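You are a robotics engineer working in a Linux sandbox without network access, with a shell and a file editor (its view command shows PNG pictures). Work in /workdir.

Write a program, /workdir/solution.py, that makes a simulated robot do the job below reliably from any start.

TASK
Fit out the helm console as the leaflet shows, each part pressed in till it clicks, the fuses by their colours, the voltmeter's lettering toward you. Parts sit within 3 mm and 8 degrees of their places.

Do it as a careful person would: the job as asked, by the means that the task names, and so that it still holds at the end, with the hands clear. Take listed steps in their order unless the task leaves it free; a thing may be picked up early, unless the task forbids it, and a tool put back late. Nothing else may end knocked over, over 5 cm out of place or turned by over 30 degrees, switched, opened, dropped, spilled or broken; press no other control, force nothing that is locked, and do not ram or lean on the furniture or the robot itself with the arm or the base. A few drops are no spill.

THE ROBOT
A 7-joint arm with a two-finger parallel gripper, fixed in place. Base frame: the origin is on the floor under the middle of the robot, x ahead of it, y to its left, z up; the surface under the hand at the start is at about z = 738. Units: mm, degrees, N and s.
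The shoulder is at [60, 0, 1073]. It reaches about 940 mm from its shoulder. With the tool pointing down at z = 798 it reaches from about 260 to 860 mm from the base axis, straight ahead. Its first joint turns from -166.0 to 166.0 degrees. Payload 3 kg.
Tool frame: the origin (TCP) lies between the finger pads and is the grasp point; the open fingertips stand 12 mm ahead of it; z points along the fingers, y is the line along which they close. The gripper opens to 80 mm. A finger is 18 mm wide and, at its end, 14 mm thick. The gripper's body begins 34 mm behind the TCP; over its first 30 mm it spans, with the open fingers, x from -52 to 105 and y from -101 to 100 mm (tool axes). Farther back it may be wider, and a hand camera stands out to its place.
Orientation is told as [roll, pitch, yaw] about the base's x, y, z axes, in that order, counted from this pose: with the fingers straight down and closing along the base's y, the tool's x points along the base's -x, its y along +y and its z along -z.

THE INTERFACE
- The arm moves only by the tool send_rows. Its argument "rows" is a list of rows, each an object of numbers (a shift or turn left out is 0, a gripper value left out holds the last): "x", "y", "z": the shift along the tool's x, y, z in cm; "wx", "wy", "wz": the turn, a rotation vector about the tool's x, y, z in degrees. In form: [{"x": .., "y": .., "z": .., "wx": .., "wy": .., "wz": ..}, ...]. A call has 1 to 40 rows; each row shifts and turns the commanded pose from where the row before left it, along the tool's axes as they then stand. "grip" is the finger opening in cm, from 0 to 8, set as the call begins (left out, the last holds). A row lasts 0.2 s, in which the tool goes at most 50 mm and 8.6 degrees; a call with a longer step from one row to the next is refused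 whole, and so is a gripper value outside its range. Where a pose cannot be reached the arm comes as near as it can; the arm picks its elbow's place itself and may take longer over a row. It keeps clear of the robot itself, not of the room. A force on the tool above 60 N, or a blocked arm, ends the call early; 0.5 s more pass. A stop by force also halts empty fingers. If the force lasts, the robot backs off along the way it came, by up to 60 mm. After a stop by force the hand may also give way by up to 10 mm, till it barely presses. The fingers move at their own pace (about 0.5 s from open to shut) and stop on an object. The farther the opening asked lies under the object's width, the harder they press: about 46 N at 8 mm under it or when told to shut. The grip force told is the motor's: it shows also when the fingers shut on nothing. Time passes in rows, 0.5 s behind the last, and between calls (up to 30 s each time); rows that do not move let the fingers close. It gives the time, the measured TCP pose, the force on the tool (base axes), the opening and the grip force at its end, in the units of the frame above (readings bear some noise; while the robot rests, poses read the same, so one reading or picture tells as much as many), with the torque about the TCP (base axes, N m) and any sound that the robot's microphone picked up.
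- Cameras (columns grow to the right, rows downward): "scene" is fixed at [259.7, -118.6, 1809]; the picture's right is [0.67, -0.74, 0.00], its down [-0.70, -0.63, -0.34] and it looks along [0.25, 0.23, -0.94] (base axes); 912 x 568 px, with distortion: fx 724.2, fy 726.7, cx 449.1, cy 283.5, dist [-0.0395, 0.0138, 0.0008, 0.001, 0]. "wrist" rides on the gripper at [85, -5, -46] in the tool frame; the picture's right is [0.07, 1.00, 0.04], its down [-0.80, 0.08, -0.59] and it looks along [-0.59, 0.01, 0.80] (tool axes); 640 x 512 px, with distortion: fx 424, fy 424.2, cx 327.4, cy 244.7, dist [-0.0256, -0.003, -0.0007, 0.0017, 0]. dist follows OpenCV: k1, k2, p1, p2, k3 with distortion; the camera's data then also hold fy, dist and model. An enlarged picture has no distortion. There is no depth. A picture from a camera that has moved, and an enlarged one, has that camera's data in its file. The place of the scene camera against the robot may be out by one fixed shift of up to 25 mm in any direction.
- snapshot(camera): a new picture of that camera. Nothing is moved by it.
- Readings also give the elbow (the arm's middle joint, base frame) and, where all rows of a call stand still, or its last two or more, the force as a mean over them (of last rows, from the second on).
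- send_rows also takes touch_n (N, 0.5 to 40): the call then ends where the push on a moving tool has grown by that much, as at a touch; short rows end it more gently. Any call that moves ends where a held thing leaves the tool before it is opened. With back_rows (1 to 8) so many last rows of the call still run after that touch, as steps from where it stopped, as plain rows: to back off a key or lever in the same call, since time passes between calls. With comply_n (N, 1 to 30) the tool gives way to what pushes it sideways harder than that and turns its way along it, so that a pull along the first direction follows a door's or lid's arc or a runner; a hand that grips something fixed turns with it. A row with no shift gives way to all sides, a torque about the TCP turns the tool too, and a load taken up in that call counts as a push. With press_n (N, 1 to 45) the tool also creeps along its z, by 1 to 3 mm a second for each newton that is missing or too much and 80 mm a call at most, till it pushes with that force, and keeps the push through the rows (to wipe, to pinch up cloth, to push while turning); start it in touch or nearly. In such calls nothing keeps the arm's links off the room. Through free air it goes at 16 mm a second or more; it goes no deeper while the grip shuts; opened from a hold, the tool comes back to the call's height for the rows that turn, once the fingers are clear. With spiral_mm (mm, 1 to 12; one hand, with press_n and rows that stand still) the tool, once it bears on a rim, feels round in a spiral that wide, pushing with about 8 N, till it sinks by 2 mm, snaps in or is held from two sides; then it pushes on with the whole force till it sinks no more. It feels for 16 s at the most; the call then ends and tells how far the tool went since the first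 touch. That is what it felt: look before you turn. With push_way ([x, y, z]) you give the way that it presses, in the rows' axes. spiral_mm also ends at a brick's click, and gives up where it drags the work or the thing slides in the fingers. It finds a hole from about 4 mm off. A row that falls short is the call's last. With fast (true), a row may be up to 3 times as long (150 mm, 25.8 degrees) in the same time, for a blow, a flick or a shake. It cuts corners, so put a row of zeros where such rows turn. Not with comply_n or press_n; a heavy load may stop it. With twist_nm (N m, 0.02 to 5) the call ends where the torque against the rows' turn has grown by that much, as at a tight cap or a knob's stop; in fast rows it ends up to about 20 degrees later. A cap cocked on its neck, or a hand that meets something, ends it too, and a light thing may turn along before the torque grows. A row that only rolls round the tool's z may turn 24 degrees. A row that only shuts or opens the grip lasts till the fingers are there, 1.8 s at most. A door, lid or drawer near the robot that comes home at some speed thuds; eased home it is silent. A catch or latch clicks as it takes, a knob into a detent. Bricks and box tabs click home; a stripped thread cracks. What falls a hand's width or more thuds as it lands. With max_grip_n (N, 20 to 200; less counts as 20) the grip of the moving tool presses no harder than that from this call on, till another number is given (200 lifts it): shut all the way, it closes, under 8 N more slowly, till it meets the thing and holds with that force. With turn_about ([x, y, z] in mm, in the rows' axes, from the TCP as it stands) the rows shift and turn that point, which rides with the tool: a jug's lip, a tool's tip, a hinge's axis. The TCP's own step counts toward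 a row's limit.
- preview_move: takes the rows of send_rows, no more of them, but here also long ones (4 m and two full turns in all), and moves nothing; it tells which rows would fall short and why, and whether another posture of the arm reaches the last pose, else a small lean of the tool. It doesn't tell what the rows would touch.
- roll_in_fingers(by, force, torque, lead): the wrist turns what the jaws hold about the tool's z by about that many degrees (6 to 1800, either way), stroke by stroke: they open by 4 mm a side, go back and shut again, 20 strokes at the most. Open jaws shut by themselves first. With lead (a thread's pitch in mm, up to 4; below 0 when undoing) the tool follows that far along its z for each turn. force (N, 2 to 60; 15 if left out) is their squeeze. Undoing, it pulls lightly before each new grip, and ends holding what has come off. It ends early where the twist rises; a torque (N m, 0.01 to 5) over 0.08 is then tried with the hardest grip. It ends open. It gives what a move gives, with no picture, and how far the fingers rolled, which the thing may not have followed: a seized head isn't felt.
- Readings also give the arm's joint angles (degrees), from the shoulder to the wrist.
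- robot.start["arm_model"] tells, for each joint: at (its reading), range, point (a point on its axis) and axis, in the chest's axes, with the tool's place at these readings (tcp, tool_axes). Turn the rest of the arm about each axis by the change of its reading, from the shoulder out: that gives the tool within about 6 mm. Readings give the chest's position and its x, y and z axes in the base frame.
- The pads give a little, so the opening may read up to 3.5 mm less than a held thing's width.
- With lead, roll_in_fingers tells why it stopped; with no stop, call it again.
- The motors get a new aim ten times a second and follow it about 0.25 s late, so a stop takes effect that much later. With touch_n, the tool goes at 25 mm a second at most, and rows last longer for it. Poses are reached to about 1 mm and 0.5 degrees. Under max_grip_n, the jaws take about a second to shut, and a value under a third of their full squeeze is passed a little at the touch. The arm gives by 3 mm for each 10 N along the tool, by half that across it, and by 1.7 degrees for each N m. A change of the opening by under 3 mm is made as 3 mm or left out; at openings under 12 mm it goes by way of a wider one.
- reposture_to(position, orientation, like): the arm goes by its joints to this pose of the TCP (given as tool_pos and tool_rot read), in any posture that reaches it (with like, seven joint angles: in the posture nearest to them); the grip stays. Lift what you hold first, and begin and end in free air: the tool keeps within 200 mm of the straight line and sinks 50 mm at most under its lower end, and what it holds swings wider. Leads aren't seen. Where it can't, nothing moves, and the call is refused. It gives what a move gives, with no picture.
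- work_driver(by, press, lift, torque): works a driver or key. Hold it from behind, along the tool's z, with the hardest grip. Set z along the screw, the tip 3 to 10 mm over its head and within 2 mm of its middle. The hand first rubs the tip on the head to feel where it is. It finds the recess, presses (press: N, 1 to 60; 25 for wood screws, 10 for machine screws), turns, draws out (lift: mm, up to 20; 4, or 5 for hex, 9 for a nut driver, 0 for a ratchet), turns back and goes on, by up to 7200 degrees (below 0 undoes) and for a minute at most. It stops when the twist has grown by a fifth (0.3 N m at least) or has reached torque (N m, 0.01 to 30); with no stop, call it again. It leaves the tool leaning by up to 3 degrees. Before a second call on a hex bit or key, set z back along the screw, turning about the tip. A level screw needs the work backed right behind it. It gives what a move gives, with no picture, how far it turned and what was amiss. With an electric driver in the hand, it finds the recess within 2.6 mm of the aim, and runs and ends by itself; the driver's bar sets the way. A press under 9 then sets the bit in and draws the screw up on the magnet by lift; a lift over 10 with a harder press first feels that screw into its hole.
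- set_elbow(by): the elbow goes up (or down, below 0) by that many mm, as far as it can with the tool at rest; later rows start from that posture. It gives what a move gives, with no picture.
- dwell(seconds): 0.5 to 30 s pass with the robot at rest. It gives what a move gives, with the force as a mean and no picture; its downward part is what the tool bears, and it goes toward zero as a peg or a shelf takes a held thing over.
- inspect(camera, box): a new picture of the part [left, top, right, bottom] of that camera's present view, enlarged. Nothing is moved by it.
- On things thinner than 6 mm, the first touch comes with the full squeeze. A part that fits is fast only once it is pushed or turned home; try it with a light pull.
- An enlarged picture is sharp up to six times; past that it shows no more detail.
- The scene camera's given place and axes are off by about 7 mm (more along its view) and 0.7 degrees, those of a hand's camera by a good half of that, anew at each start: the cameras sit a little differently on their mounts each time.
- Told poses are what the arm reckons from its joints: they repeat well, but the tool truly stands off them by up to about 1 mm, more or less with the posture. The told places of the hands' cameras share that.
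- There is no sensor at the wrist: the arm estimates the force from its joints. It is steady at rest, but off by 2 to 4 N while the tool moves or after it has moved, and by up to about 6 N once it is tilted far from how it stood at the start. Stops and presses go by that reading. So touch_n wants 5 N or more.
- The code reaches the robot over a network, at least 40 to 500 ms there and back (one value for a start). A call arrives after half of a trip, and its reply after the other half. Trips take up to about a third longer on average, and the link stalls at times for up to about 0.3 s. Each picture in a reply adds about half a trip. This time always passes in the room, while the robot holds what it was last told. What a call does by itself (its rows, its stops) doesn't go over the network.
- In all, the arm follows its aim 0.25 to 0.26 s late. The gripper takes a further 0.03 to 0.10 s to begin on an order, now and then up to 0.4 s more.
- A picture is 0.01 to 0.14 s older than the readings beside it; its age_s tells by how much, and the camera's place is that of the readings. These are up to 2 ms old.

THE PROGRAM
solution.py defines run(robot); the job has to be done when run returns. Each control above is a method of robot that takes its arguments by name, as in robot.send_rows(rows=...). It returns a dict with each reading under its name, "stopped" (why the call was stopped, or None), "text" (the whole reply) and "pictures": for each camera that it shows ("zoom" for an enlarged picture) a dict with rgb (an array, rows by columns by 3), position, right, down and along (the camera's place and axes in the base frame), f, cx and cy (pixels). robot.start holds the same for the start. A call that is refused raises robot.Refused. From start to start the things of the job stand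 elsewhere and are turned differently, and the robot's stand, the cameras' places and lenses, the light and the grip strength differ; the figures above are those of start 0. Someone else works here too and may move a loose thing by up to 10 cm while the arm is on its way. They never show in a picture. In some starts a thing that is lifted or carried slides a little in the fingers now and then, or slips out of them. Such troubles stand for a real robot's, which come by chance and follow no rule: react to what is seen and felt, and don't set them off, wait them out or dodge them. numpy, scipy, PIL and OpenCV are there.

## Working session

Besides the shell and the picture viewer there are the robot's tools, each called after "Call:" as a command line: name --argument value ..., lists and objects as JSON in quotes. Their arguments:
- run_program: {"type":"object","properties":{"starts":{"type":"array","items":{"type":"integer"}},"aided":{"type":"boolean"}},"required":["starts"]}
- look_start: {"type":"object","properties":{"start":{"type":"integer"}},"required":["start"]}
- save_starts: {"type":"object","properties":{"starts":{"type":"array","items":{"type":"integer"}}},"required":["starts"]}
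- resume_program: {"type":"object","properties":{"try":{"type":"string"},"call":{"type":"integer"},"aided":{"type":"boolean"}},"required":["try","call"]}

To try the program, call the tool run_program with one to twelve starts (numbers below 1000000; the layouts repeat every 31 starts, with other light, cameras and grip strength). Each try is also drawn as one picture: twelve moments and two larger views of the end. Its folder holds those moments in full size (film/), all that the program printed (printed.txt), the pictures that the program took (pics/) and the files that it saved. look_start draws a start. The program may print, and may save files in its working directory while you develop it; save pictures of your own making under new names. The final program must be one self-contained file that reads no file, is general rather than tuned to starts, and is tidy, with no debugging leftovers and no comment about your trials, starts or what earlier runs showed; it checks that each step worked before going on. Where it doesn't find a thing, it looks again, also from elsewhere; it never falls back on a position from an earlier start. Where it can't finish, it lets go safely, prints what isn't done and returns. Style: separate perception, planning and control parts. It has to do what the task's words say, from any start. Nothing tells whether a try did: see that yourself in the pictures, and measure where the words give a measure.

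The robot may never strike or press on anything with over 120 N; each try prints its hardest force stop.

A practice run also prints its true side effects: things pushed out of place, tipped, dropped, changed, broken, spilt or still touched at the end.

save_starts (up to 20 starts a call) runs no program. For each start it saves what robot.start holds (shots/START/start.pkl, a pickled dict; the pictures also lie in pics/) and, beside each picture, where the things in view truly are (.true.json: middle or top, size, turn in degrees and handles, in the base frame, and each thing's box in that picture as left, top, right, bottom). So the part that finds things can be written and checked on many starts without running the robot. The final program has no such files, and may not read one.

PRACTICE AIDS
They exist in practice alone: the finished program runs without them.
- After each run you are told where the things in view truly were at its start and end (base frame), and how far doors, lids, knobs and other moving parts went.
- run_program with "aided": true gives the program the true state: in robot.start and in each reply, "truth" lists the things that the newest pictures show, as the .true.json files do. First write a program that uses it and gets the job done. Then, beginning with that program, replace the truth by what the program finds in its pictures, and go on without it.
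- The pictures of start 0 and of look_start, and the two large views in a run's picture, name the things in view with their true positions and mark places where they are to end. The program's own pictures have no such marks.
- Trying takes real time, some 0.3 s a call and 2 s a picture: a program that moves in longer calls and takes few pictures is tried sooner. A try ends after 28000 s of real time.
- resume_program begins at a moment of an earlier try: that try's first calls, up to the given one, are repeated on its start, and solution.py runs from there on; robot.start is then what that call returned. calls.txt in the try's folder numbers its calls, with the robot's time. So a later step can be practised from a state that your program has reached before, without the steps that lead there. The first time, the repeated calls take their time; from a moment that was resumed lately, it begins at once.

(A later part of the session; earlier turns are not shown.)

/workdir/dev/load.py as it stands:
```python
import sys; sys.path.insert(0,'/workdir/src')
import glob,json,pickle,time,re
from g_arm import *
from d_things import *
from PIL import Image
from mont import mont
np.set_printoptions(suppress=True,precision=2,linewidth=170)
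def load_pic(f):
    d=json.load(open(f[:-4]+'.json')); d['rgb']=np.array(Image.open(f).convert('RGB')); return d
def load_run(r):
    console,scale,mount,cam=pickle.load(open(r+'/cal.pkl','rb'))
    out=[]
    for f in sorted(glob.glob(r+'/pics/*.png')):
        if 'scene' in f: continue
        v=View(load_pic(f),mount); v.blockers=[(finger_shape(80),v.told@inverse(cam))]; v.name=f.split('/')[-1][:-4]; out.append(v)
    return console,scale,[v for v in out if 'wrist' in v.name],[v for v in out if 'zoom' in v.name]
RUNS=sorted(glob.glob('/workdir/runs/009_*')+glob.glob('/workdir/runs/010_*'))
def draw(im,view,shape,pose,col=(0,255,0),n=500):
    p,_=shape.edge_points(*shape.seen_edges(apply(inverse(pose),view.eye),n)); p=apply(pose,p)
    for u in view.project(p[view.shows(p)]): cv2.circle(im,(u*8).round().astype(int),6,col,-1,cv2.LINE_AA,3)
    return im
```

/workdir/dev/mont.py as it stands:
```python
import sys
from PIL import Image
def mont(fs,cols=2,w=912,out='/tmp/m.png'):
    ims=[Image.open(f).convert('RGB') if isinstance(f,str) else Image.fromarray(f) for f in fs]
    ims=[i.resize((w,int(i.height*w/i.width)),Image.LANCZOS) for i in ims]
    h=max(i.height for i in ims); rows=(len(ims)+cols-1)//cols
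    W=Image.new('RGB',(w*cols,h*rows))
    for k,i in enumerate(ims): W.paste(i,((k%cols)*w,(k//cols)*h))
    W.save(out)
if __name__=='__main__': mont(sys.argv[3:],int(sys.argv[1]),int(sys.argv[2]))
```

```bash
cd /workdir; cat src/f_grasps.py
```

```text
from e_planning import *  # BUILD-DROP


# ======================================================================================
# Planning: grasps, and carrying a part to its seat or to a better place
# ======================================================================================

LEANS = (0, 10, 20, 28, 34, 40, 45, 49, 52, 55, 58)
PICK_HOVER, PLACE_HOVER = 65, 60
CLEARING = 250      # how far a neighbour is taken away from a part that it hems in


@dataclass(eq=False)
class Grasp:
    tool: np.ndarray        # the tool's pose in the part's frame
    width: float
    cost: float
    on_table: bool          # the part is so thin that the fingertips have to feel for the table


@dataclass(eq=False)
class Stop:
    """One end of a carry: the part's pose there, and the posture from which the hand goes in."""
    pose: np.ndarray
    posture: np.ndarray
    opening: float
    cost: float
    proud: float = 0.0      # how far above that pose the hand has to let go


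@dataclass(eq=False)
class Pickup:
    grasp: Grasp
    pick: Stop

    @property
    def tool(self):
        return self.pick.pose @ self.grasp.tool


@dataclass(eq=False)
class Carry(Pickup):
    place: Stop
    to_seat: bool
    cost: float             # of this carry and of all that is left to do with the part


@dataclass(eq=False)
class Drag:
    """Drawing a part over the table, under the shut fingertips."""
    tool: np.ndarray        # with the fingertips on the part
    posture: np.ndarray
    way: np.ndarray
    cost: float = 30.0


def way_out(tool):
    """The direction from which the hand comes to a part: between the vertical and its own axis."""
    return unit(Z - tool[:3, 2])


def lean_of(tool):
    return angle_between(tool[:3, 2], -Z)


def lean_cost(lean):
    return abs(lean) / 50 + (lean / 55) ** 2


def held_face(kind, axis, solid):
    """The points of what the fingers hold, its width, and how low and high they may reach."""
    shape = kind.shape
    if solid is None:
        foot = shape.points[shape.points[:, 2] < shape.low[2] + 0.1]
        return foot * (1, 1, 0) + shape.middle * Z, np.ptp(shape.points[:, 2]), -np.inf, np.inf
    face = shape.solids[solid]
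    width, level = np.ptp(face[:, axis]), face[:, 2].mean()
    wider = [s[:, 2] for s in shape.solids if np.ptp(s[:, axis]) > width + 2]
    return (face, width, max((z.max() + 1 for z in wider if z.mean() < level), default=-np.inf),
            min((z.min() - 1 for z in wider if z.mean() > level), default=np.inf))


def grasps(kind, up, height, to_fit):
    """The ways to take a part whose origin lies at a height above its support, best first.

    up: the vertical in the part's frame; to_fit: whether its lower end has to stay free.
    """
    thin = np.ptp(kind.shape.points @ up) < 8
    spins = range(0, 180, 15) if not kind.spins and abs(up[2]) > 0.9 else [0]
    found = []
    for rank, (axis, solid) in enumerate(kind.holds):
        face, width, floor, ceiling = held_face(kind, axis, solid)
        if abs(up[axis]) > 0.2 or (to_fit and solid is None):
            continue
        floor = max(floor, kind.finger_floor) if to_fit else floor
        middle, closing = (face.min(0) + face.max(0)) / 2, np.eye(3)[axis]
        pads = np.array([(x, 0, z) for x in (-9, 9) for z in (-12, FINGERTIP)])
        for side, lean in itertools.product((1, -1), {*LEANS, *np.negative(LEANS)}):
            along = apply(turn(closing, lean), unit(closing * up[axis] - up))
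            axes = np.column_stack([np.cross(side * closing, along), side * closing, along])
            lowest = min(np.min(finger_points(round(width) + 8) @ axes.T @ up) - (0 if thin else 2),
                         np.min(HAND_POINTS @ axes.T @ up) - (1.1 if thin else 3.5))
            levels = pads @ axes[2]
            limits = [(up, -height - lowest), (Z, floor - levels.min()), (-Z, levels.max() - ceiling)]
            for aside in (0, -6, 6) if abs(lean) <= 20 and not to_fit else (0,):
                place = middle - 3 * along + aside * axes[:, 0]
                for normal, least in limits * 3:
                    slide = normal - closing * normal[axis]
                    place = place + slide * max(0, least - normal @ place) / max(slide @ slide, 0.1)
                outline = cv2.convexHull(((face - place) @ axes[:, ::2]).astype(np.float32))
                area = cv2.intersectConvexConvex(outline, PAD.astype(np.float32))[0]
                share = area / min(cv2.contourArea(outline), 200)
                if share > 0.17 and all(normal @ place > least - 0.1 for normal, least in limits):
                    cost = (lean_cost(lean) + 1.4 * max(0, np.log(0.8 / share)) + 0.1 * rank
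                            + abs(aside) / 8 + (solid is None) * (2 if thin else 0.5))
                    found += [Grasp(turn(Z, spin) @ pose_of(axes, place), width, cost, thin)
                              for spin in spins]
    return sorted(found, key=lambda grasp: grasp.cost)


class PartPlanner:
    """Plans the next move of one part: to its seat if it can be, else to a better place.

    shunned: tool poses in which taking or fitting a part has failed.
    """

    REGRASP_COST = 1.5

    def __init__(self, model, bench, thing, seat, shunned=()):
        self.bench, self.thing, self.seat, self.kind = bench, thing, seat, thing.kind
        self.obstacles = Obstacles.of(bench, thing)
        self.motion = Motion(model, self.obstacles)
        self.shunned, self.seated = shunned, {}

    def renewed(self):
        """The same planner, for the bench as it is known now."""
        return PartPlanner(self.motion.model, self.bench, self.thing, self.seat, self.shunned)

    def plan(self):
        """The cheapest carry, or a drag if the part cannot be taken where it lies; or None."""
        direct = self.straight_to_seat()
        carry = self.to_better_place(direct.cost if direct else np.inf) or direct
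        return carry if carry and carry.pick.cost < 6 else self.drag() or carry

    def _distrust(self, tool):
        return 3 * sum(np.all(np.less(apart(tool, other), (15, 20))) for other in self.shunned)

    def _grasps(self, to_fit):
        pose, holder = self.thing.pose, self.thing.holder
        support = holder.points[:, 2].max() if holder else self.bench.table_z
        return grasps(self.kind, pose[2, :3], pose[2, 3] - support, to_fit)

    def on_table(self, pose, grasp, margin=2.0):
        """The stop for taking the part from a pose on the table, or leaving it there; or None."""
        tool = pose @ grasp.tool
        hover = PICK_HOVER * way_out(tool)
        for spare, least in ((12, max(5, margin)), (7, margin)):
            gap = self.obstacles.swept_gap(tool, grasp.width + spare, hover, least)
            if gap >= least:
                found = self.motion.posture(tool, hover)
                return found and Stop(pose, found[0], grasp.width + spare,
                                      found[1] + max(0, 10 - gap) / 4 + self._distrust(tool))
        return None

    def at_seat(self, grasp):
        """The stop for fitting the part in a grasp, or None."""
        if grasp not in self.seated:
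            poses = [self.bench.console @ shift(self.seat.place) @ t for t in self.kind.twins()]
            stops = [self._seat_stop(pose, grasp) for pose in poses if lean_of(grasp.tool) < 65]
            self.seated[grasp] = min(filter(None, stops), key=lambda stop: stop.cost, default=None)
        return self.seated[grasp]

    def _seat_stop(self, pose, grasp):
        opening, entry = grasp.width + 6, self.kind.entry
        for proud in np.linspace(0, min(0.6 * entry, entry - self.kind.lead - 1), 9):
            tool = shift(0, 0, proud) @ pose @ grasp.tool
            if all(self.obstacles.hand_gap(shift(0, 0, up) @ tool, opening) > margin
                   for up, margin in ((0, 0.6 if grasp.on_table else 1), (12, 2))):
                found = self.motion.posture(tool, (PLACE_HOVER - proud) * Z)
                cost = (lean_cost(lean_of(tool)) + 0.5 * (proud > 0) + 2 * proud / entry
                        + self._distrust(tool))
                return found and Stop(pose, found[0], opening, found[1] + cost, proud)
        return None

    def to_press(self, joints, pinch):
        """The stop, with the tool's pose, for pressing the part home in its seat; or None."""
        (_, half_width, height), stops = self.kind.shape.high, []
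        opening, level = (2 * half_width + 22, 0.35 * height) if pinch else (0, height)
        for yaw in range(0, 360, 180 if pinch else 90):
            tool = self.thing.pose @ shift(0, 0, level + FINGERTIP) @ turn(Z, yaw) @ TOOL_DOWN
            if self.obstacles.hand_gap(tool, opening) > 2 and (
                    found := self.motion.posture(tool, PLACE_HOVER * Z)):
                cost = found[1] + np.abs(found[0] - joints).max() / 200
                stops.append(Stop(tool, found[0], opening, cost))
        return min(stops, key=lambda stop: stop.cost, default=None)

    def straight_to_seat(self):
        best, limit = None, np.inf
        for grasp in self._grasps(to_fit=True):
            pick = grasp.cost < limit and self.on_table(self.thing.pose, grasp)
            place = pick and grasp.cost + pick.cost < limit and self.at_seat(grasp)
            if place and grasp.cost + pick.cost + place.cost < limit:
                best = Carry(grasp, pick, place, True, grasp.cost + pick.cost + place.cost)
                limit = best.cost - 0.25
        return best

    def _layings(self, grasp, lyings):
        """The ways to lay the part on an open table from a grasp: (cost, pose, ways on)."""
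        for (rest, ways_on), twin in itertools.product(lyings, (0, 180)[:self.kind.spins or 2]):
            pose = rest @ turn(Z, twin)
            tool = pose @ grasp.tool
            if abs(tool[2, 1]) < 0.2 and Obstacles(0, []).hand_gap(tool, grasp.width + 8) > 0:
                cost = grasp.cost + lean_cost(lean_of(tool)) + self.REGRASP_COST + ways_on[0][0]
                yield cost, pose, ways_on

    def _lyings(self):
        """The ways in which the part may be left lying, each with its cheapest ways on from
        there: (cost, grasp) to fit it, or to turn it more nearly upright."""
        lyings = []
        for rest in sorted(self.kind.rests[not self.kind.stands:], key=lambda r: -r[2, 2]):
            fitting = filter(self.at_seat, grasps(self.kind, rest[2, :3], rest[2, 3], True))
            ways_on = [(g.cost + self.at_seat(g).cost, g) for g in itertools.islice(fitting, 8)]
            better = [lying for lying in lyings if lying[0][2, 2] > rest[2, 2] + 0.3]
            if better:
                ways_on += [(cost, g) for g in grasps(self.kind, rest[2, :3], rest[2, 3], False)
                            for cost, _, _ in self._layings(g, better)]
            if ways_on:
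                lyings.append((rest, sorted(ways_on, key=lambda way: way[0])[:6]))
        return lyings

    def _free_spots(self, away_from):
        """Places on the table with room around them and within easy reach: (cost, point)."""
        bench, spots, chosen = self.bench, [], []
        ends = np.array([self.thing.middle, apply(bench.console, self.seat.place)])
        for x, y in itertools.product(*(np.arange(low + 80, high - 80, 25)
                                        for low, high in zip(bench.room.low, bench.room.high))):
            spot = apply(bench.table, (x, y, 0))
            space = self.obstacles.gap(spot[None] + 2 * Z, cap=200) - self.kind.shape.radius
            reach = np.linalg.norm((spot - self.motion.model.shoulder)[:2])
            if (space > 15 and 330 < reach < 700
                    and all(np.linalg.norm(spot - point) > CLEARING for point in away_from)):
                detour = np.linalg.norm(ends - spot, axis=1).sum() - np.linalg.norm(np.diff(ends.T))
                spots.append((detour / 500 + max(0, 1 - space / 80) + ((reach - 500) / 300) ** 2, spot))
        for cost, spot in sorted(spots, key=lambda s: s[0]):
            if all(np.linalg.norm(spot - other) > 60 for _, other in chosen):
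                chosen.append((cost, spot))
        return chosen

    def to_better_place(self, limit=np.inf, away_from=()):
        """A carry that leaves the part where, and lying how, it is easier to fit; or None if
        none stays under a cost."""
        lyings, options = self._lyings() if limit > self.REGRASP_COST + 1 else [], []
        for grasp in self._grasps(to_fit=False):
            layings = [laying for laying in self._layings(grasp, lyings) if laying[0] < limit]
            if layings and (pick := self.on_table(self.thing.pose, grasp)):
                options += [(pick.cost + cost, grasp, pick, *laying) for cost, *laying in layings]
        options.sort(key=lambda option: option[0])
        spots = self._free_spots(away_from) if options else []
        trials = sorted(((option[0] + spot[0] + 0.2 * rank, option, spot)
                         for rank, option in enumerate(options) for spot in spots),
                        key=lambda trial: trial[0])
        best = None
        for count, (_, option, (spot_cost, spot)) in enumerate(trials[:200]):
            option_cost, grasp, pick, lying, ways_on = option
            for yaw in range(0, 360, 20):
                pose, cost = shift(spot) @ turn(Z, yaw) @ lying, option_cost + spot_cost
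                place = cost + 0.05 * count < limit and self.on_table(pose, grasp, margin=4)
                if place and cost + place.cost < limit:
                    cost += place.cost + min((toll - ways_on[0][0] + stop.cost for toll, g in ways_on
                                              if (stop := self.on_table(pose, g, margin=4))),
                                             default=np.inf)
                    if cost < limit:
                        best, limit = Carry(grasp, pick, place, False, cost), cost - 0.2
        return best

    def put_aside(self, grasp):
        """The stop for leaving the part on a free spot, tilted as it was found; or None."""
        foot = shift(self.thing.middle[:2], self.thing.points[:, 2].min())
        stops = (self.on_table(shift(spot) @ turn(Z, yaw) @ inverse(foot) @ self.thing.pose, grasp, 4)
                 for _, spot in self._free_spots(()) for yaw in range(0, 360, 20))
        return min(itertools.islice(filter(None, stops), 20), key=lambda s: s.cost, default=None)

    def off_console(self):
        """A pickup from straight above, for a stray part of which only a box is known; or None."""
        pickups = []
        for yaw, height in itertools.product(range(0, 360, 15), (2, 5, 9, 16, 24, 32)):
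            tool = shift(0, 0, height + FINGERTIP) @ turn(Z, yaw) @ TOOL_DOWN
            width, skew = np.ptp(self.thing.shape.points @ tool[:3, 1]), abs((yaw + 45) % 90 - 45)
            grasp = Grasp(tool, width, height / 3 + skew / 15 + width / 30, True)
            if (width + 12 < FULL_GAP and self.obstacles.hand_gap(self.thing.pose @ tool, width - 3) > 0
                    and (pick := self.on_table(self.thing.pose, grasp, margin=0.5))):
                pickups.append(Pickup(grasp, pick))
        return min(pickups, key=lambda p: p.grasp.cost + p.pick.cost, default=None)

    def _touches(self):
        """Tool poses with the shut fingertips on top of the part, each with its hover posture."""
        points, touches = self.thing.points, []
        top = points[points[:, 2] > points[:, 2].max() - 1.5]
        top = np.append((top.min(0) + top.max(0))[:2] / 2, top[:, 2].max())
        manners = itertools.product((0, 15, -15, 30, -30, 45, -45), (0, 15, -15, 30, -30), (0, 5, -5))
        for effort, pitch, roll, aside in sorted(
                (lean_cost(np.hypot(p, 1.5 * r)) + abs(a) / 8, p, r, a) for p, r, a in manners):
            if sum(touch[0] < effort + 1.5 for touch in touches) > 8:
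                break
            for yaw in range(0, 360, 15):
                tool = self.bench.table @ turn(Z, yaw) @ turn(Y, pitch) @ turn(X, roll) @ TOOL_DOWN
                tips = apply(tool, rectangle(18, 28, FINGERTIP, (aside, 0)))
                tool = shift(top - tips[tips[:, 2] < tips[:, 2].min() + 1].mean(0)) @ tool
                hover = PICK_HOVER * way_out(tool)
                gap = self.obstacles.swept_gap(tool, 0, hover, 2)
                if gap >= 2 and (found := self.motion.posture(tool, hover)):
                    cost = effort + found[1] + max(0, 10 - gap) / 4 + self._distrust(tool)
                    touches.append((cost, tool, found[0]))
        return sorted(touches, key=lambda touch: touch[0])

    def _slides(self, length):
        """The clear shifts of the part over the table that have some length, roomiest first."""
        points = apply(self.thing.pose, box_skin(self.kind.shape, 6))
        needed = min(self.obstacles.gap(points) - 0.3, 3)
        ways = [(self.bench.table @ turn(Z, yaw))[:3, 0] for yaw in range(0, 360, 10)]
        ways = [length * way for way in ways if self.bench.room.holds(points + length * way, 15).all()
                and all(self.obstacles.gap(points + k * way) > needed for k in range(length, 0, -5))]
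        return sorted(ways, key=lambda way: -self.obstacles.gap(points + way, cap=200))

    def drag(self):
        """A drag that brings the part to where it can be taken, or None."""
        touches = [] if self.thing.holder else self._touches()
        options, best, limit = self._grasps(to_fit=False)[:60], None, np.inf
        for length in (30, 60, 100, 160, 240) if touches else ():
            for way in self._slides(length):
                cost, pose, taking = length / 60 + touches[0][0], shift(way) @ self.thing.pose, np.inf
                for grasp in options:
                    if grasp.cost + 0.3 < min(taking, limit - cost):
                        stop = self.on_table(pose, grasp, margin=8)
                        taking = min(taking, grasp.cost + stop.cost) if stop else taking
                for effort, tool, posture in touches:
                    if (length / 60 + taking + effort < limit
                            and self.obstacles.swept_gap(tool, 0, way, 2) >= 2
                            and self.motion.follow(posture, shift(way) @ tool) is not None):
                        best, limit = Drag(tool, posture, way), length / 60 + taking + effort - 0.3
        return best


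def next_move(model, bench, seat, shunned):
    """The next move towards filling a seat, with its planner; or None.

    If no part for the seat can be moved, a part of the kit that lies near it is cleared away.
    """
    parts = bench.parts_for(seat)
    planners = [PartPlanner(model, bench, part, seat, shunned) for part in parts]
    moves = [(move, planner) for planner in planners if (move := planner.plan())]
    if moves:
        return min(moves, key=lambda pair: pair[0].cost)
    pairs = [(np.linalg.norm(part.middle - other.middle), part, other)
             for part, other in itertools.product(parts, bench.loose) if other not in parts]
    for distance, part, other in sorted(pairs, key=lambda pair: pair[0]):
        its_seat = next((s for s in bench.seats if s.takes(other) and not s.part), None)
        if its_seat and distance < CLEARING - 20:
            planner = PartPlanner(model, bench, other, its_seat, shunned)
            if move := planner.to_better_place(away_from=[part.middle]) or planner.drag():
                return move, planner
    return None
```

```bash
cd /workdir; cat src/g_arm.py; cat dev/trace.py; dev/sm 030
```

```text
from e_planning import *  # BUILD-DROP


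# ======================================================================================
# Control: the arm and its camera
# ======================================================================================

class Setback(Exception):
    """A step did not work; the job looks again and tries anew."""


class NoWay(Setback):
    """The arm cannot get to a posture."""


class Arm:
    """The robot's controls, in terms of poses."""

    def __init__(self, robot):
        self.robot = robot
        self.model = ArmModel(robot.start)
        self.clicks = 0
        self.held, self.held_gap = None, 0.0        # the held part's pose is in tool axes
        self._read(robot.start)
        self.aim = self.pose                        # the commanded pose
        self.lens = View(robot.start['pictures']['wrist'])
        self.told_camera = inverse(self.pose) @ self.lens.told
        self.mount = np.eye(4)

    def _read(self, reply):
        self.reply, self.pose = reply, reading_pose(reply)
        self.joints, self.gap = np.array(reply['joint angles']), reply['finger_gap']
        self.force = np.array(reply['force'])
        self.clicks += any(sound in str(reply.get('heard')) for sound in ('click', 'snap'))
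        return reply

    def move(self, target, stride=20, **options):
        """Moves the commanded pose straight to a target; tells whether it got there."""
        six, (distance, angle) = difference(self.aim, target), apart(self.aim, target)
        count = int(np.clip(np.ceil(max(distance / stride, angle / 6)), 1, 40))
        rows = []
        for k in range(count):
            axes = nudged(self.aim, six * k / count)[:3, :3]
            row = np.hstack([six[:3] @ axes / 10, six[3:] @ axes]) / count
            rows.append(dict(zip(('x', 'y', 'z', 'wx', 'wy', 'wz'), row.tolist())))
        stopped = self._read(self.robot.send_rows(rows=rows, **options))['stopped']
        if not stopped:
            self.aim = target
        elif "row's line" in stopped:
            got = difference(self.aim, self.pose)[:3] @ unit(six[:3])
            self.aim = nudged(self.aim, six * got / max(distance, 0.1))
        else:
            self.aim = self.pose
        return not stopped

    def rise(self, height, stride=20, **options):
        return self.move(shift(0, 0, height) @ self.aim, stride, **options)

    def grip(self, gap, force=200):
        self._read(self.robot.send_rows(rows=[{'z': 0}] * 2, max_grip_n=force,
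                                        grip=float(np.clip(gap, 0, FULL_GAP)) / 10))

    def push(self, force, lowest):
        """Pushes straight down till something clicks, the force is reached or the tool is at a
        height, and eases off again; tells whether it clicked.

        The aim is led aside by as much as the arm will bend, so that the push stays straight.
        """
        clicks, start, give = self.clicks, self.aim, self.model.give(self.joints, Z)
        offset, bias = start[2, 3] - self.pose[2, 3], np.clip(self.force[2], -3, 3)

        def aim(load):
            return nudged(shift(0, 0, self.pose[2, 3] + offset - start[2, 3]) @ start, -load * give)

        load = 0.0
        while self.clicks == clicks and load < force and self.pose[2, 3] > lowest:
            load, height = min(force, max(load + 2, self.force[2] - bias + 5)), self.pose[2, 3]
            if not self.move(aim(load), 0.8):
                break
            if self.pose[2, 3] < height - 1.5:      # it has given way
                load = min(load, 8)
        self.move(aim(0), 1.5)
        return self.clicks > clicks

    def hold(self, thing):
        self.held, self.held_gap = thing, self.gap

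    def holds(self):
        return self.held is not None and self.gap > max(0.7, self.held_gap - 2.5)

    def release(self, gap):
        self.held = None
        self.grip(gap)

    def load(self):
        """Points of the held part, in tool axes."""
        if not self.held:
            return np.zeros((0, 3))
        return apply(self.held.pose, box_skin(self.held.shape, 15))

    def swing(self, goal):
        """Goes to a posture by the joints; a way that the robot refuses is taken in halves."""
        span = np.abs(goal - self.joints).max()
        if span < 0.3 or self._reposture(goal):
            return
        if span < 10:
            raise NoWay('the robot refused a move')
        self.swing((self.joints + goal) / 2)
        self.swing(goal)

    def _reposture(self, goal):
        poses = self.model.tool_poses(np.linspace(self.joints, goal, 9))
        path = poses[:, :3, 3]
        bulge = np.linalg.norm(path - np.linspace(path[0], path[-1], 9), axis=1).max()
        if bulge > 120 or path[:, 2].min() < min(path[0, 2], path[-1, 2]) - 30:
            return False
        angles = Rotation.from_matrix((poses[-1] @ TOOL_DOWN)[:3, :3]).as_euler('xyz', True)
        try:
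            stopped = self._read(self.robot.reposture_to(
                position=path[-1].tolist(), orientation=angles.tolist(), like=goal.tolist()))['stopped']
        except self.robot.Refused:
            return False
        self.aim = self.pose if stopped else poses[-1]
        if stopped:
            raise Setback(f'the arm stopped on its way: {stopped}')
        return True

    @property
    def camera(self):
        """The hand camera's pose in tool axes."""
        return self.told_camera @ self.mount

    def look(self, at=None, radius=0, past_load=True):
        """A picture from the hand's camera: the whole, or enlarged about a point."""
        fingers = [(finger_shape(self.gap), self.pose)]
        if self.held and past_load:
            fingers.append((Shape([self.load() + 2 * unit(self.load() - self.held.middle)]), self.pose))
        if at is None:
            picture = self.robot.snapshot(camera='wrist')['pictures']['wrist']
            return View(picture, self.mount, fingers)
        self.lens.pose, size = self.pose @ self.camera, self.lens.size
        half = size / 2 * np.clip(2 * radius * self.lens.pixels_per_mm(at) / size[1], 1 / 6, 1)
        middle = np.clip(self.lens.project(at), half, size - half)
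        box = np.hstack([middle - half, middle + half]).round().tolist()
        picture = self.robot.inspect(camera='wrist', box=box)['pictures']['zoom']
        return View(picture, self.mount, fingers)
import time as _time, pickle as _pickle
np.set_printoptions(suppress=True, precision=1, linewidth=170)
_LOG = open('log.txt', 'w')
_STATE = {'pic': 0, 'call': 0}
def log(*a):
    print(f"[{_STATE['call']}]", *a, file=_LOG, flush=True)
class _Robot:
    def __init__(self, robot):
        self._r, self.start, self.Refused = robot, robot.start, robot.Refused
    def __getattr__(self, name):
        def call(**k):
            r = getattr(self._r, name)(**k)
            _STATE['call'] += 1
            if 'tool_pos' in r:
                extra = {a: b for a, b in r.items() if a not in self.start and a != 'truth' and 'mean' not in a and 'joints allow' not in a and 'stopped in' not in a and 'so far' not in a}
                log('   ', name[:4], {a: round(b, 2) for a, b in k.items() if a in ('touch_n', 'press_n', 'spiral_mm', 'grip', 'comply_n')} or '', np.array(r['tool_pos']), 'F', np.array(r['force']), 'gap', r['finger_gap'], (r['stopped'] or '').split(';')[0].replace('the force on the tool changed by as much as was asked', 'touch'), extra or '')
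            if 'truth' in r: _STATE['truth'] = r['truth']; _pickle.dump((_STATE['call'], r['truth']), open('truth.pk', 'ab'))
            return r
        return call
def _wrap(owner, name, after=None, before=None):
    f = owner[name] if isinstance(owner, dict) else getattr(owner, name)
    def g(*a, **k):
        if before: before(*a, **k)
        t = _time.process_time()
        r = f(*a, **k)
        _STATE['dt'] = round(_time.process_time() - t, 1)
        if after: after(r, *a, **k)
        return r
    owner.__setitem__(name, g) if isinstance(owner, dict) else setattr(owner, name, g)
def _overlay(view, shape, poses, tag):
    im = view.rgb.copy()
    for pose, col in zip(poses, ((255, 0, 255), (0, 255, 0))):
        p = apply(pose, shape.edge_points(*shape.seen_edges(apply(inverse(pose), view.eye), 1500 if shape.radius > 100 else 400))[0])
        for u in view.project(p[view.shows(p)]): cv2.circle(im, (u * 8).round().astype(int), 9, col, -1, cv2.LINE_AA, 3)
    cv2.putText(im, f"{_STATE['call']} {tag}", (5, 28), 0, 1, (255, 255, 0), 2)
    cv2.imwrite(f"dbg_{_STATE['call']:04d}_{tag.split()[0]}.jpg", im[..., ::-1])
def _lean(T): return round(angle_between(T[:3, 2], -Z))
def _plan(r, p):
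    log('PLAN', p.seat, apply(inverse(p.bench.console), p.thing.middle), 'up', p.thing.pose[2, :3], r and (('drag', _lean(r.tool), r.way) if isinstance(r, Drag) else (r.to_seat, 'w', round(r.grasp.width), 'lean', _lean(r.tool), _lean(r.place.pose @ r.grasp.tool), 'cost', np.array([r.grasp.cost, r.pick.cost, r.place.cost, r.cost]), 'proud', round(float(r.place.proud), 1))), _STATE['dt'], 's')
_wrap(PartPlanner, 'plan', _plan)
def _inhand(r, view, shape, pose, tool, downs):
    usual = len(downs)
    _pickle.dump((_STATE['call'], _STATE['job'].arm.held.kind.name, pose, tool, _STATE['job'].arm.gap, usual, r), open('inhand.pk', 'ab'))
    log('INHAND', difference(np.eye(4), inverse(tool) @ r[0] @ inverse(pose) @ tool), 'origin', r[0][:3, 3] - pose[:3, 3], round(r[1], 2)); _overlay(view, shape, (pose, r[0]), 'hand %.2f' % r[1])
_wrap(globals(), 'fit_in_hand', _inhand)
_wrap(Fitter, 'sight_console', lambda r, f: log('CONSOLE', apply(r, f.arm.pose[:3, 3]) - f.arm.pose[:3, 3]))
_wrap(Bench, 'confirm', lambda r, b, t, e: log('CONFIRM', t.kind.name, r, difference(_STATE['p'], t.pose)), lambda b, t, e: _STATE.update(p=t.pose))
_wrap(Bench, 'add', lambda r, b, t: log('ADD', t.colour, t.kind and t.kind.name, apply(inverse(b.console), t.middle), round(t.score, 2), t.shape.high * 2 if not t.kind else t.pose[2, :3]))
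for _n in ('take', 'set_down', 'insert', 'press', 'drag', 'pluck'):
    _wrap(Fitter, _n, lambda r, *a, n=_n: log('END', n, r), lambda *a, n=_n: log('BEGIN', n))
_wrap(Fitter, 'line_up', lambda r, f, p, g: log('HOME', r[1][:3, 3], p.seat, 'lean', _lean(r[1]), 'proud', round(float(r[0].proud), 1), 'entry', round(p.kind.entry, 1)))
_wrap(PartPlanner, 'to_press', lambda r, p, *j: r and log('HOME', r.pose[:3, 3], p.seat, 'press'))
_wrap(Fitter, 'tap', lambda r, f, h, p: log('TAP', f.arm.held.kind.name, h[:3, 3], 'below rim %.1f' % (f.arm.held.kind.entry - r)))
_wrap(globals(), 'calibrate', lambda r, v, *a: log('CALIB', len(v), r[0][:3, 3], round(r[1], 4), difference(np.eye(4), r[2]).round(2).tolist(), round(r[3], 2)))
def _stray(r, b, view, seat):
    log('STRAY', r and (apply(inverse(b.console), r.middle), r.shape.high * 2))
    if r: _overlay(view, r.shape, (r.pose,), 'stray')
_wrap(Bench, 'stray', _stray)
_wrap(PartPlanner, 'off_console', lambda r, p: log('PLUCK', r and (round(r.grasp.width), r.grasp.tool[2, 3] - 12, round(r.grasp.cost, 1), round(r.pick.cost, 1)), _STATE['dt']))
_wrap(Job, 'fill', lambda r, j, s: log('SEAT', s, s.done))
_wrap(Scout, 'scan', None, lambda s, p, *a: log('SCAN', apply(inverse(s.bench.console), p), a))
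_wrap(Setback, '__init__', lambda r, s, *a: log('SETBACK', *a))
import sys as _sys, types as _types
_home = Job.__module__
_sol = _sys.modules['sol'] = _types.ModuleType('sol')
for _k, _v in list(globals().items()):
    if isinstance(_v, type) and _v.__module__ == _home:
        _v.__module__ = 'sol'; setattr(_sol, _k, _v)
def checkpoint(job, *extra):
    robot, job.arm.robot, lens, reply = job.arm.robot, None, job.arm.lens, job.arm.reply
    job.arm.reply = None; lens.rgb = lens.smooth = None
    fv = job.bench.first_view; keep, fv.smooth = fv.smooth, None
    _pickle.dump((job, *extra), open(f"ck{_STATE['call']:04d}.pkl", 'wb'))
    fv.smooth = keep
    job.arm.robot, job.arm.reply = robot, reply
_wrap(Job, 'attempt', None, lambda job, *a: (_STATE.update(job=job), checkpoint(job)))
def restore(robot, path):
    job, *extra = _pickle.load(open(path, 'rb'))
    _STATE.update(call=int(path[-8:-4]), job=job)
    job.arm.robot = _Robot(robot); job.mishaps = (Setback, robot.Refused)
    fv = job.bench.first_view; fv.smooth = cv2.GaussianBlur(fv.rgb.astype(np.float32), (0, 0), 0.9)
    if 'tool_pos' in robot.start: job.arm._read(robot.start)
    if not hasattr(job.arm, 'aim'): job.arm.aim = job.arm.pose
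    return job, *extra
_run = run
def run(robot):
    _run(_Robot(robot))
    log('cpu', _time.process_time())
== 030_start175 16 [1400] cpu 208.1144318 takes 27 drags 14 press 5 scans 127
 red fuse: [396] the part slipped out of the fingers
 red fuse: [486] INHAND [-0.1 0. -0.1 0.2 -0.1 -0.1] origin [-0.1 -0.1 0.1] 0.14
 red fuse: [638] the fingertips missed the part
 red fuse: [650] the fingertips missed the part
 black voltmeter: [874] the part slipped out of the fingers
 black voltmeter: [963] INHAND [-0.3 0.1 5.6 -0.4 0.1 0.4] origin [-0.3 0.1 -5.6] 0.35
 black rocker: [1073] the part slipped out of the fingers
 black rocker: [1163] INHAND [-10.9 -0.2 5.2 0.2 -0.2 -0.1] origin [10.4 -3.3 -5.2] 0.39
== 030_start181 17 [1247] cpu 234.9010146 takes 31 drags 0 press 3 scans 149
 green fuse: [76] the part has moved
 black relay: [412] the part slipped out of the fingers
 red switch: [528] the part slipped out of the fingers
 red switch: [615] the stray part did not come
 red switch: [697] the stray part did not come
 red switch: [779] INHAND [-0. 0.1 -0. 0. 0.1 0. ] origin [ 0.1 -0.1 0. ] 0.06
 black rocker: [984] the part slipped out of the fingers
 black rocker: [1070] INHAND [-3.7 0.2 9.4 0.1 3. -0. ] origin [-2. -2.3 -9.4] 0.31
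 black rocker: [1135] the part is not as it was seen
== 030_start182 15 [1551] cpu 350.7226117 takes 36 drags 2 press 7 scans 221
 red fuse: [163] the arm stopped on its way: the held thing left the tool; the commanded pose is now the measu
 red fuse: [246] INHAND [-0.3 -0. -0.5 -0. -0.1 0. ] origin [-0.3 0.1 0.5] 0.24
 clear cover: [539] the part has moved
 black relay: [641] INHAND [-0. 0. -0. 0. 0. 0.] origin [0. 0. 0.] 0.0
 black relay: [665] the arm stopped on its way: the held thing left the tool; the commanded pose is now the me
 red switch: [755] the part is not as it was seen
 red switch: [777] the part slipped out of the fingers
 red switch: [869] INHAND [-0.1 0.3 -0.1 -0. 0.1 0. ] origin [ 0.3 -0.1 0.1] 0.09
 black voltmeter: [922] the part slipped out of the fingers
 black boot: [1087] the part slipped out of the fingers
 black boot: [1097] the part is not as it was seen
 black boot: [1123] the part is not as it was seen
 black rocker: [1313] INHAND [ 0.6 -0. 1.9 0.1 -4.2 -0.1] origin [ 1.8 -0.7 -1.6] 0.94
 black outlet: [1432] the part slipped out of the fingers
 black outlet: [1517] INHAND [ 0. -0.1 -0. -0. -0. -0. ] origin [-0. 0.1 0. ] 0.03
== 030_start183 17 [2457] cpu 529.8630902 takes 38 drags 1 press 3 scans 573
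 red fuse: [336] INHAND [-0. -0. 0. 0. 0. 0.] origin [ 0. 0. -0.] 0.0
 red fuse: [367] the part slipped out of the fingers
 red fuse: [456] INHAND [-0.2 -0.2 -0.2 0. -0.3 0. ] origin [-0.3 -0.2 0.2] 0.04
 black relay: [585] the part slipped out of the fingers
 black relay: [665] the stray part did not come
 black relay: [741] the stray part did not come
 black relay: [818] the arm stopped on its way: the held thing left the tool; the commanded pose is now the me
 black relay: [829] the robot refused a move
 black relay: [837] the robot refused a move
 black relay: [912] the arm stopped on its way: the held thing left the tool; the commanded pose is now the me
 black relay: [958] the part slipped out of the fingers
 black relay: [1043] the stray part did not come
 black relay: [1126] the stray part did not come
 black relay: [1208] the stray part did not come
 black relay: [1292] the stray part did not come
 black relay: [1374] the stray part did not come
 black relay: [1456] the stray part did not come
 black relay: [1540] the stray part did not come
 black relay: [1625] INHAND [ 0. 0.1 -0. -0. -0.2 0. ] origin [-0.1 -0.2 0. ] 0.04
 black voltmeter: [1715] the part slipped out of the fingers
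 black voltmeter: [1799] INHAND [-0.1 -0.2 -0.1 -0. -0.1 -0. ] origin [ 0.1 -0.2 0.1] 0.1
 black voltmeter: [1822] INHAND [ 0.1 0.1 2.9 -0.1 -0.4 0.5] origin [ 0.1 0.1 -2.9] 0.95
 red boot: [1854] the part slipped out of the fingers
 red boot: [1938] INHAND [ 0.1 0. 0.1 -0. -0. 0. ] origin [ 0. 0.1 -0.1] 0.05
 black rocker: [2048] the part slipped out of the fingers
 black rocker: [2131] the stray part did not come
 black rocker: [2212] INHAND [-0.1 -0.1 -0.1 0. 0. -0. ] origin [-0.1 -0. 0.1] 0.12
 black rocker: [2259] INHAND [ 0. -0. 0. -0. -0. 0.] origin [ 0. -0. -0.] 0.0
 red rocker: [2382] the arm stopped on its way: the held thing left the tool; the commanded pose is now the me
== 030_start184 17 [1882] cpu 393.1114330 takes 36 drags 2 press 5 scans 304
 green fuse: [85] the part slipped out of the fingers
 green fuse: [177] INHAND [-0.5 -0. -0.6 -0. -0.7 0. ] origin [-0.6 -0.6 0.6] 0.17
 red fuse: [290] the part slipped out of the fingers
 red fuse: [375] INHAND [ 1.4 -0. 1.9 0.3 0.7 -0.2] origin [-0.6 1.6 -1.9] 0.21
 red switch: [874] the part slipped out of the fingers
 red switch: [960] INHAND [ 0.3 -0. 0.8 -0. 1.2 0. ] origin [-0.7 0.5 -0.8] 0.15
 black voltmeter: [1012] the part slipped out of the fingers
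 black rocker: [1241] the part slipped out of the fingers
 black rocker: [1329] INHAND [-0.1 -0.9 -0.5 0.1 0.6 -0.1] origin [-0.6 0.7 0.5] 0.2
 black rocker: [1387] the part slipped out of the fingers
 red rocker: [1619] the part slipped out of the fingers
 red rocker: [1707] INHAND [-0.1 -0.1 -0.3 0. 0.7 -0. ] origin [-0.1 0.1 0.3] 0.11
 black outlet: [1762] the part slipped out of the fingers
 black outlet: [1848] INHAND [-0.1 0.1 -0.2 -0. 0.6 0. ] origin [ 0.1 -0.1 0.2] 0.07
== 030_start185 16 [3031] cpu 613.2861157 takes 33 drags 3 press 5 scans 846
 green fuse: [86] the part slipped out of the fingers
 green fuse: [165] INHAND [ 0.1 -0.1 0.1 0. 0.2 -0. ] origin [ 0.1 0.2 -0.1] 0.01
 clear cover: [488] the part has moved
 black relay: [548] the part slipped out of the fingers
 black relay: [627] the stray part did not come
 black relay: [703] the stray part did not come
 black relay: [778] the stray part did not come
 black relay: [853] the stray part did not come
 black relay: [930] INHAND [ 0.1 0.1 -0. -0. 0. -0. ] origin [0.1 0. 0. ] 0.16
 black relay: [984] INHAND [-0. 0. -0. -0. -0. -0.] origin [ 0. -0. 0.] 0.0
 black relay: [1014] the part slipped out of the fingers
 black relay: [1096] the stray part did not come
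 black relay: [1175] the stray part did not come
 black relay: [1254] the stray part did not come
 black relay: [1332] the stray part did not come
 black relay: [1409] the stray part did not come
 black relay: [1487] the stray part did not come
 black relay: [1566] the stray part did not come
 black relay: [1645] the stray part did not come
 black relay: [1724] the stray part did not come
 black relay: [1803] the stray part did not come
 black relay: [1882] the stray part did not come
 black relay: [1961] the stray part did not come
 black relay: [2040] the stray part did not come
 black relay: [2119] the stray part did not come
 black voltmeter: [2172] the part slipped out of the fingers
 black voltmeter: [2257] INHAND [-0. -0.1 -0. -0. 0.1 -0. ] origin [-0.1 0. 0. ] 0.09
 black rocker: [2507] the part slipped out of the fingers
 black rocker: [2589] INHAND [ 0.1 -0. 0.1 0. 13.8 -0. ] origin [3.2 1.4 0.3] 0.41
 red rocker: [2750] the grasp missed
 red rocker: [2773] the part slipped out of the fingers
 red rocker: [2856] INHAND [ 0.1 0.3 0.2 0.1 13.6 -0. ] origin [ 3.2 -1.3 0.2] 0.46
 black outlet: [2912] the part slipped out of the fingers
 black outlet: [2996] INHAND [-0. -0.1 -0. 0. -0. -0. ] origin [-0.1 0.1 0. ] 0.05
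```

```bash
cd /workdir; grep -E "rocker|SETBACK" runs/030_start182/log.txt | sed 's/  */ /g' | cut -c1-170 | head -80; cat runs/030_start182/printed.txt | tail -20; ls runs/030_start182 | grep -v dbg_ | grep -v '^ck'
```

```text
[35] ADD black rocker [ 97.1 -165.9 -26.3] 1.58 [ 1. -0. 0.1]
[50] ADD black rocker [-245. -87.5 -26.3] 1.74 [1. 0. 0.1]
[53] ADD black rocker [-318.3 140.5 -26.3] 1.45 [ 1. -0. 0.1]
[58] ADD black rocker [-318.6 139.9 -26.3] 1.71 [1. 0. 0.1]
[60] ADD black rocker [-435.7 -20.6 -26.3] 1.54 [1. 0. 0.1]
[163] SETBACK the arm stopped on its way: the held thing left the tool; the commanded pose is now the measured one
[539] SETBACK the part has moved
[665] SETBACK the arm stopped on its way: the held thing left the tool; the commanded pose is now the measured one
[755] SETBACK the part is not as it was seen
[777] SETBACK the part slipped out of the fingers
[922] SETBACK the part slipped out of the fingers
[1087] SETBACK the part slipped out of the fingers
[1097] SETBACK the part is not as it was seen
[1123] SETBACK the part is not as it was seen
[1159] PLAN black rocker [ 97.1 -165.9 -26.3] up [ 1. -0. 0.1] (False, 'w', 38, 'lean', 0, 0, 'cost', array([0. , 0. , 0. , 5.7]), 'proud', 0.0) 1.5 s
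[1159] PLAN black rocker [-245. -87.5 -26.3] up [1. 0. 0.1] (False, 'w', 34, 'lean', 0, 0, 'cost', array([0.9, 0. , 0. , 6.7]), 'proud', 0.0) 1.7 s
[1159] PLAN black rocker [-318.3 140.5 -26.3] up [ 1. -0. 0.1] (False, 'w', 37, 'lean', 21, 21, 'cost', array([1.4, 0. , 0. , 8. ]), 'proud', 0.0) 2.7 s
[1159] PLAN black rocker [-435.7 -20.6 -26.3] up [1. 0. 0.1] (False, 'w', 37, 'lean', 6, 6, 'cost', array([0.9, 0. , 0. , 6.7]), 'proud', 0.0) 1.5 s
[1163] CONFIRM rocker True [-1. -0.4 -0. 0. -0. 0. ]
[1167] CONFIRM rocker True [-0.4 0. 0. 0. -0. -0.2]
[1179] ADD black rocker [ 91. -180. -26.3] 1.5 [1. 0. 0.1]
[1179] PLAN black rocker [-245. -87.5 -26.3] up [1. 0. 0.1] (False, 'w', 34, 'lean', 0, 0, 'cost', array([0.9, 0. , 0. , 6.7]), 'proud', 0.0) 1.7 s
[1179] PLAN black rocker [-318.3 140.5 -26.3] up [ 1. -0. 0.1] (False, 'w', 37, 'lean', 21, 21, 'cost', array([1.4, 0. , 0. , 8. ]), 'proud', 0.0) 2.1 s
[1179] PLAN black rocker [-435.7 -20.6 -26.3] up [1. 0. 0.1] (False, 'w', 37, 'lean', 6, 6, 'cost', array([0.9, 0. , 0. , 6.7]), 'proud', 0.0) 1.5 s
[1179] PLAN black rocker [ 91. -180. -26.3] up [1. 0. 0.1] (True, 'w', 38, 'lean', 20, 64, 'cost', array([1.1, 0.1, 2.7, 3.9]), 'proud', 0.0) 1.1 s
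[1183] CONFIRM rocker True [ 0.6 -0.1 -0. -0. 0. -0.2]
[1187] CONFIRM rocker True [ 0.7 -0.4 0. 0. -0. -0. ]
[1195] HOME [ 513.3 -342.2 790.8] black rocker lean 64 proud 0.0 entry 22.8
[1198] TAP rocker [ 513.7 -340.5 790.8] below rim 23.1
[1212] HOME [ 510.6 -343.9 798.5] black rocker press
[1228] SEAT black rocker True
[1228] PLAN black rocker [-245. -87.5 -26.3] up [1. 0. 0.1] (False, 'w', 34, 'lean', 0, 0, 'cost', array([0.9, 0. , 0.3, 6.9]), 'proud', 0.0) 2.3 s
[1228] PLAN black rocker [-318.3 140.5 -26.3] up [ 1. -0. 0.1] (False, 'w', 37, 'lean', 21, 21, 'cost', array([1.4, 0. , 0. , 7.8]), 'proud', 0.0) 3.5 s
[1228] PLAN black rocker [-435.7 -20.6 -26.3] up [1. 0. 0.1] (False, 'w', 37, 'lean', 6, 6, 'cost', array([0.9, 0. , 0. , 6.5]), 'proud', 0.0) 2.2 s
[1232] CONFIRM rocker True [ 0.1 -0.1 0. -0. -0. 0.7]
[1236] CONFIRM rocker True [0.7 0.4 0. 0. 0. 0.3]
[1248] ADD black rocker [-359. -155. -26.3] 1.5 [1. 0. 0.1]
[1248] PLAN black rocker [-245. -87.5 -26.3] up [1. 0. 0.1] (False, 'w', 34, 'lean', 0, 0, 'cost', array([0.9, 0. , 0.3, 6.9]), 'proud', 0.0) 2.5 s
[1248] PLAN black rocker [-318.3 140.5 -26.3] up [ 1. -0. 0.1] (False, 'w', 37, 'lean', 21, 21, 'cost', array([1.4, 0. , 0. , 8.3]), 'proud', 0.0) 5.9 s
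[1248] PLAN black rocker [-359. -155. -26.3] up [1. 0. 0.1] (True, 'w', 38, 'lean', 49, 35, 'cost', array([2.5, 0. , 1.2, 3.7]), 'proud', 0.0) 1.5 s
[1252] CONFIRM rocker True [ 0.5 -1. -0. 0. -0. -0.1]
[1256] CONFIRM rocker True [ 0.4 0. 0. 0. -0. -0.1]
[1264] HOME [ 474.8 -374.3 791.9] black rocker lean 32 proud 0.0 entry 22.8
[1267] TAP rocker [ 475.6 -373.7 791.9] below rim 21.3
[1276] SEAT black rocker True
[1276] PLAN black rocker [-245. -87.5 -26.3] up [1. 0. 0.1] (False, 'w', 34, 'lean', 0, 0, 'cost', array([0.9, 0. , 0.3, 8.3]), 'proud', 0.0) 3.4 s
[1276] PLAN black rocker [-318.3 140.5 -26.3] up [ 1. -0. 0.1] (False, 'w', 37, 'lean', 21, 21, 'cost', array([1.4, 0. , 0. , 9.3]), 'proud', 0.0) 4.1 s
[1280] CONFIRM rocker True [-1.1 -1.2 0. 0. -0. -0. ]
[1284] CONFIRM rocker True [-0.3 0.1 0. -0. -0. -0.1]
[1296] ADD black rocker [-234. -5. -26.3] 1.5 [1. 0. 0.1]
[1296] PLAN black rocker [-318.3 140.5 -26.3] up [ 1. -0. 0.1] (False, 'w', 37, 'lean', 21, 21, 'cost', array([1.4, 0. , 0. , 9.5]), 'proud', 0.0) 3.2 s
[1296] PLAN black rocker [-234. -5. -26.3] up [1. 0. 0.1] (False, 'w', 38, 'lean', 49, 35, 'cost', array([2.4, 0. , 0.2, 5.6]), 'proud', 0.0) 3.9 s
[1300] CONFIRM rocker True [ 1. -1.5 -0. 0. -0. -0.6]
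[1304] CONFIRM rocker True [ 0.3 0.3 0. 0. -0. 0.1]
[1318] ADD black rocker [-234. -5. -19.] 1.5 [0. 0. 1.]
[1318] PLAN black rocker [-318.3 140.5 -26.3] up [ 1. -0. 0.1] (False, 'w', 37, 'lean', 21, 21, 'cost', array([1.4, 0. , 0.1, 9.4]), 'proud', 0.0) 3.2 s
[1318] PLAN black rocker [-234. -5. -19.] up [0. 0. 1.] (True, 'w', 19, 'lean', 0, 0, 'cost', array([0.1, 0. , 0. , 0.1]), 'proud', 0.0) 0.2 s
[1322] CONFIRM rocker True [ 0.8 -0.2 -0. 0. 0. 0.2]
[1326] CONFIRM rocker True [ 0.6 0.7 0. 0. -0. -0. ]
[1334] HOME [ 445.6 -400.2 788.5] black rocker lean 0 proud 0.0 entry 22.8
[1337] TAP rocker [ 445.6 -400.9 788.5] below rim 21.0
[1343] SEAT black rocker True
[1413] SEAT red rocker False
[1432] SETBACK the part slipped out of the fingers
red fuse: the arm stopped on its way: the held thing left the tool; the commanded pose is now the measured one
clear cover: the part has moved
black relay: the arm stopped on its way: the held thing left the tool; the commanded pose is now the measured one
red switch grip: the part is not as it was seen
red switch grip: the part slipped out of the fingers
black voltmeter: the part slipped out of the fingers
black boot: the part slipped out of the fingers
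black boot: the part is not as it was seen
black boot: the part is not as it was seen
black outlet: the part slipped out of the fingers
Not fitted: black relay, red rocker
calls.txt
film
film.png
inhand.pk
log.txt
pics
printed.txt
solution.py
truth.pk
```

```bash
cd /workdir; cat dev/inject.py; cat dev/ck.py; cat dev/t51.py; cat dev/pic.py
```

```text
_rng = np.random.default_rng(1)
_feel_in, _line_up = Fitter.feel_in, Fitter.line_up
_dropped = set()
def _feel(self, planner, grasp):
    global _rng
    if not _dropped: _rng = np.random.default_rng(int(self.bench.scale * 1e5)); _dropped.add(0)
    a, r = _rng.uniform(0, 2 * np.pi), _rng.uniform(0.5, 1.8) * planner.kind.play
    _STATE['off'] = r * np.array([np.cos(a), np.sin(a)])
    if planner.seat not in _dropped and _rng.random() < DROP[planner.kind.name]:
        _dropped.add(planner.seat)
        _line_up(self, planner, grasp)
        log('DROP', planner.seat)
        self.arm.grip(self.arm.gap + 5); self.arm.grip(0)
    _dropped.add(planner.seat)
    return _feel_in(self, planner, grasp)
def _inject(self, planner, grasp):
    stop, home = _line_up(self, planner, grasp)
    log('INJECT', _STATE['off'])
    return stop, shift(_STATE['off'], 0) @ home
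Fitter.feel_in, Fitter.line_up = _feel, _inject
DROP = {'fuse': .25, 'cover': .4, 'relay': .3, 'switch grip': .4, 'voltmeter': .4, 'boot': .25, 'rocker': .2, 'outlet': .4}
def _work(self):
    for seat in self.bench.seats: self.fill(seat)
Job.work = _work
from load import *
import h_job, types
from h_job import *
sys.modules['sol']=h_job
def ck(run,call):
    return pickle.load(open(glob.glob(f'/workdir/runs/{run}*/ck{call:04d}.pkl')[0],'rb'))
lean=lambda T: round(angle_between(T[:3,2],-Z))
class Refused(Exception): pass
from ck import *
np.set_printoptions(suppress=True,precision=1,linewidth=170)
job,=ck('028_start175',int(sys.argv[1])); b=job.bench; C=inverse(b.console)
print('room',b.room.low,b.room.high,'leaflet',(C@b.room.blockers[0][1])[:3,3],heading((C@b.room.blockers[0][1])[:3,0]),'shoulder',apply(C,job.arm.model.shoulder))
for t in b.loose:
    p=apply(C,t.middle)
    if p[0]>0: print(t.colour,t.kind and t.kind.name,p,t.shape.high*2,round(heading((C@t.pose)[:3,0])),(C@t.pose)[:3,1],(C@t.pose)[:3,2])
seat=next(s for s in b.seats if not s.part); t=b.parts_for(seat)[0]
p=PartPlanner(job.arm.model,b,t,seat)
T=p._touches(); print(len(T),[(round(c,1),lean(x)) for c,x,_ in T[:5]],[len(p._slides(l)) for l in (30,60,100)])
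print('gap',p.obstacles.gap(t.points,cap=200))
import sys,glob,os
def pic(run,call):
    r=sorted(glob.glob(f'/workdir/runs/*{run}'))[-1]
    n=0
    for l in open(r+'/calls.txt'):
        w=l.split()
        if w[-1] in('snapshot','inspect'):
            n+=1
            if int(w[0])>=int(call): break
    fs=sorted((f for f in glob.glob(r+'/pics/*.png') if '/000_' not in f),key=lambda f:int(os.path.basename(f).split('_')[0]))
    return fs[n-1]
if __name__=='__main__':
    print(' '.join(pic(a.split(':')[0],c) for a in sys.argv[1:] for c in a.split(':')[1].split(',')))
```

```bash
cd /workdir; W=120 dev/lg 030_start182 28 36; python3 dev/mont.py 3 420 $(python3 dev/pic.py 030_start182:34,35,1163,1167,1183,1187)
```

```text
[29] ADD black boot [376.5 100. -28.2] 1.87 [0. -0. 1.]
[30] ADD red fuse [257.2 121. -35.3] 1.75 [1. 0. 0.]
[31] ADD white fuse card [263.7 9.5 -16.9] 1.45 [0. -1. -0.]
[32] ADD yellow fuse [394.8 -58.4 -35.3] 1.84 [1. -0. 0.]
[33] ADD green fuse [219.9 70.8 -35.3] 1.5 [1. -0. 0.]
[34] ADD red fuse [289.8 -51.5 -35.3] 1.83 [1. -0. 0.]
[35] ADD black rocker [97.1 -165.9 -26.3] 1.58 [1. -0. 0.1]
[35] SCAN [336. 166. -37.5] (400, (0, 0))
[36] repo [274.8 -681.1 1029.9] F [-1.1 -1.4 -0.1] gap 79.9 
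```

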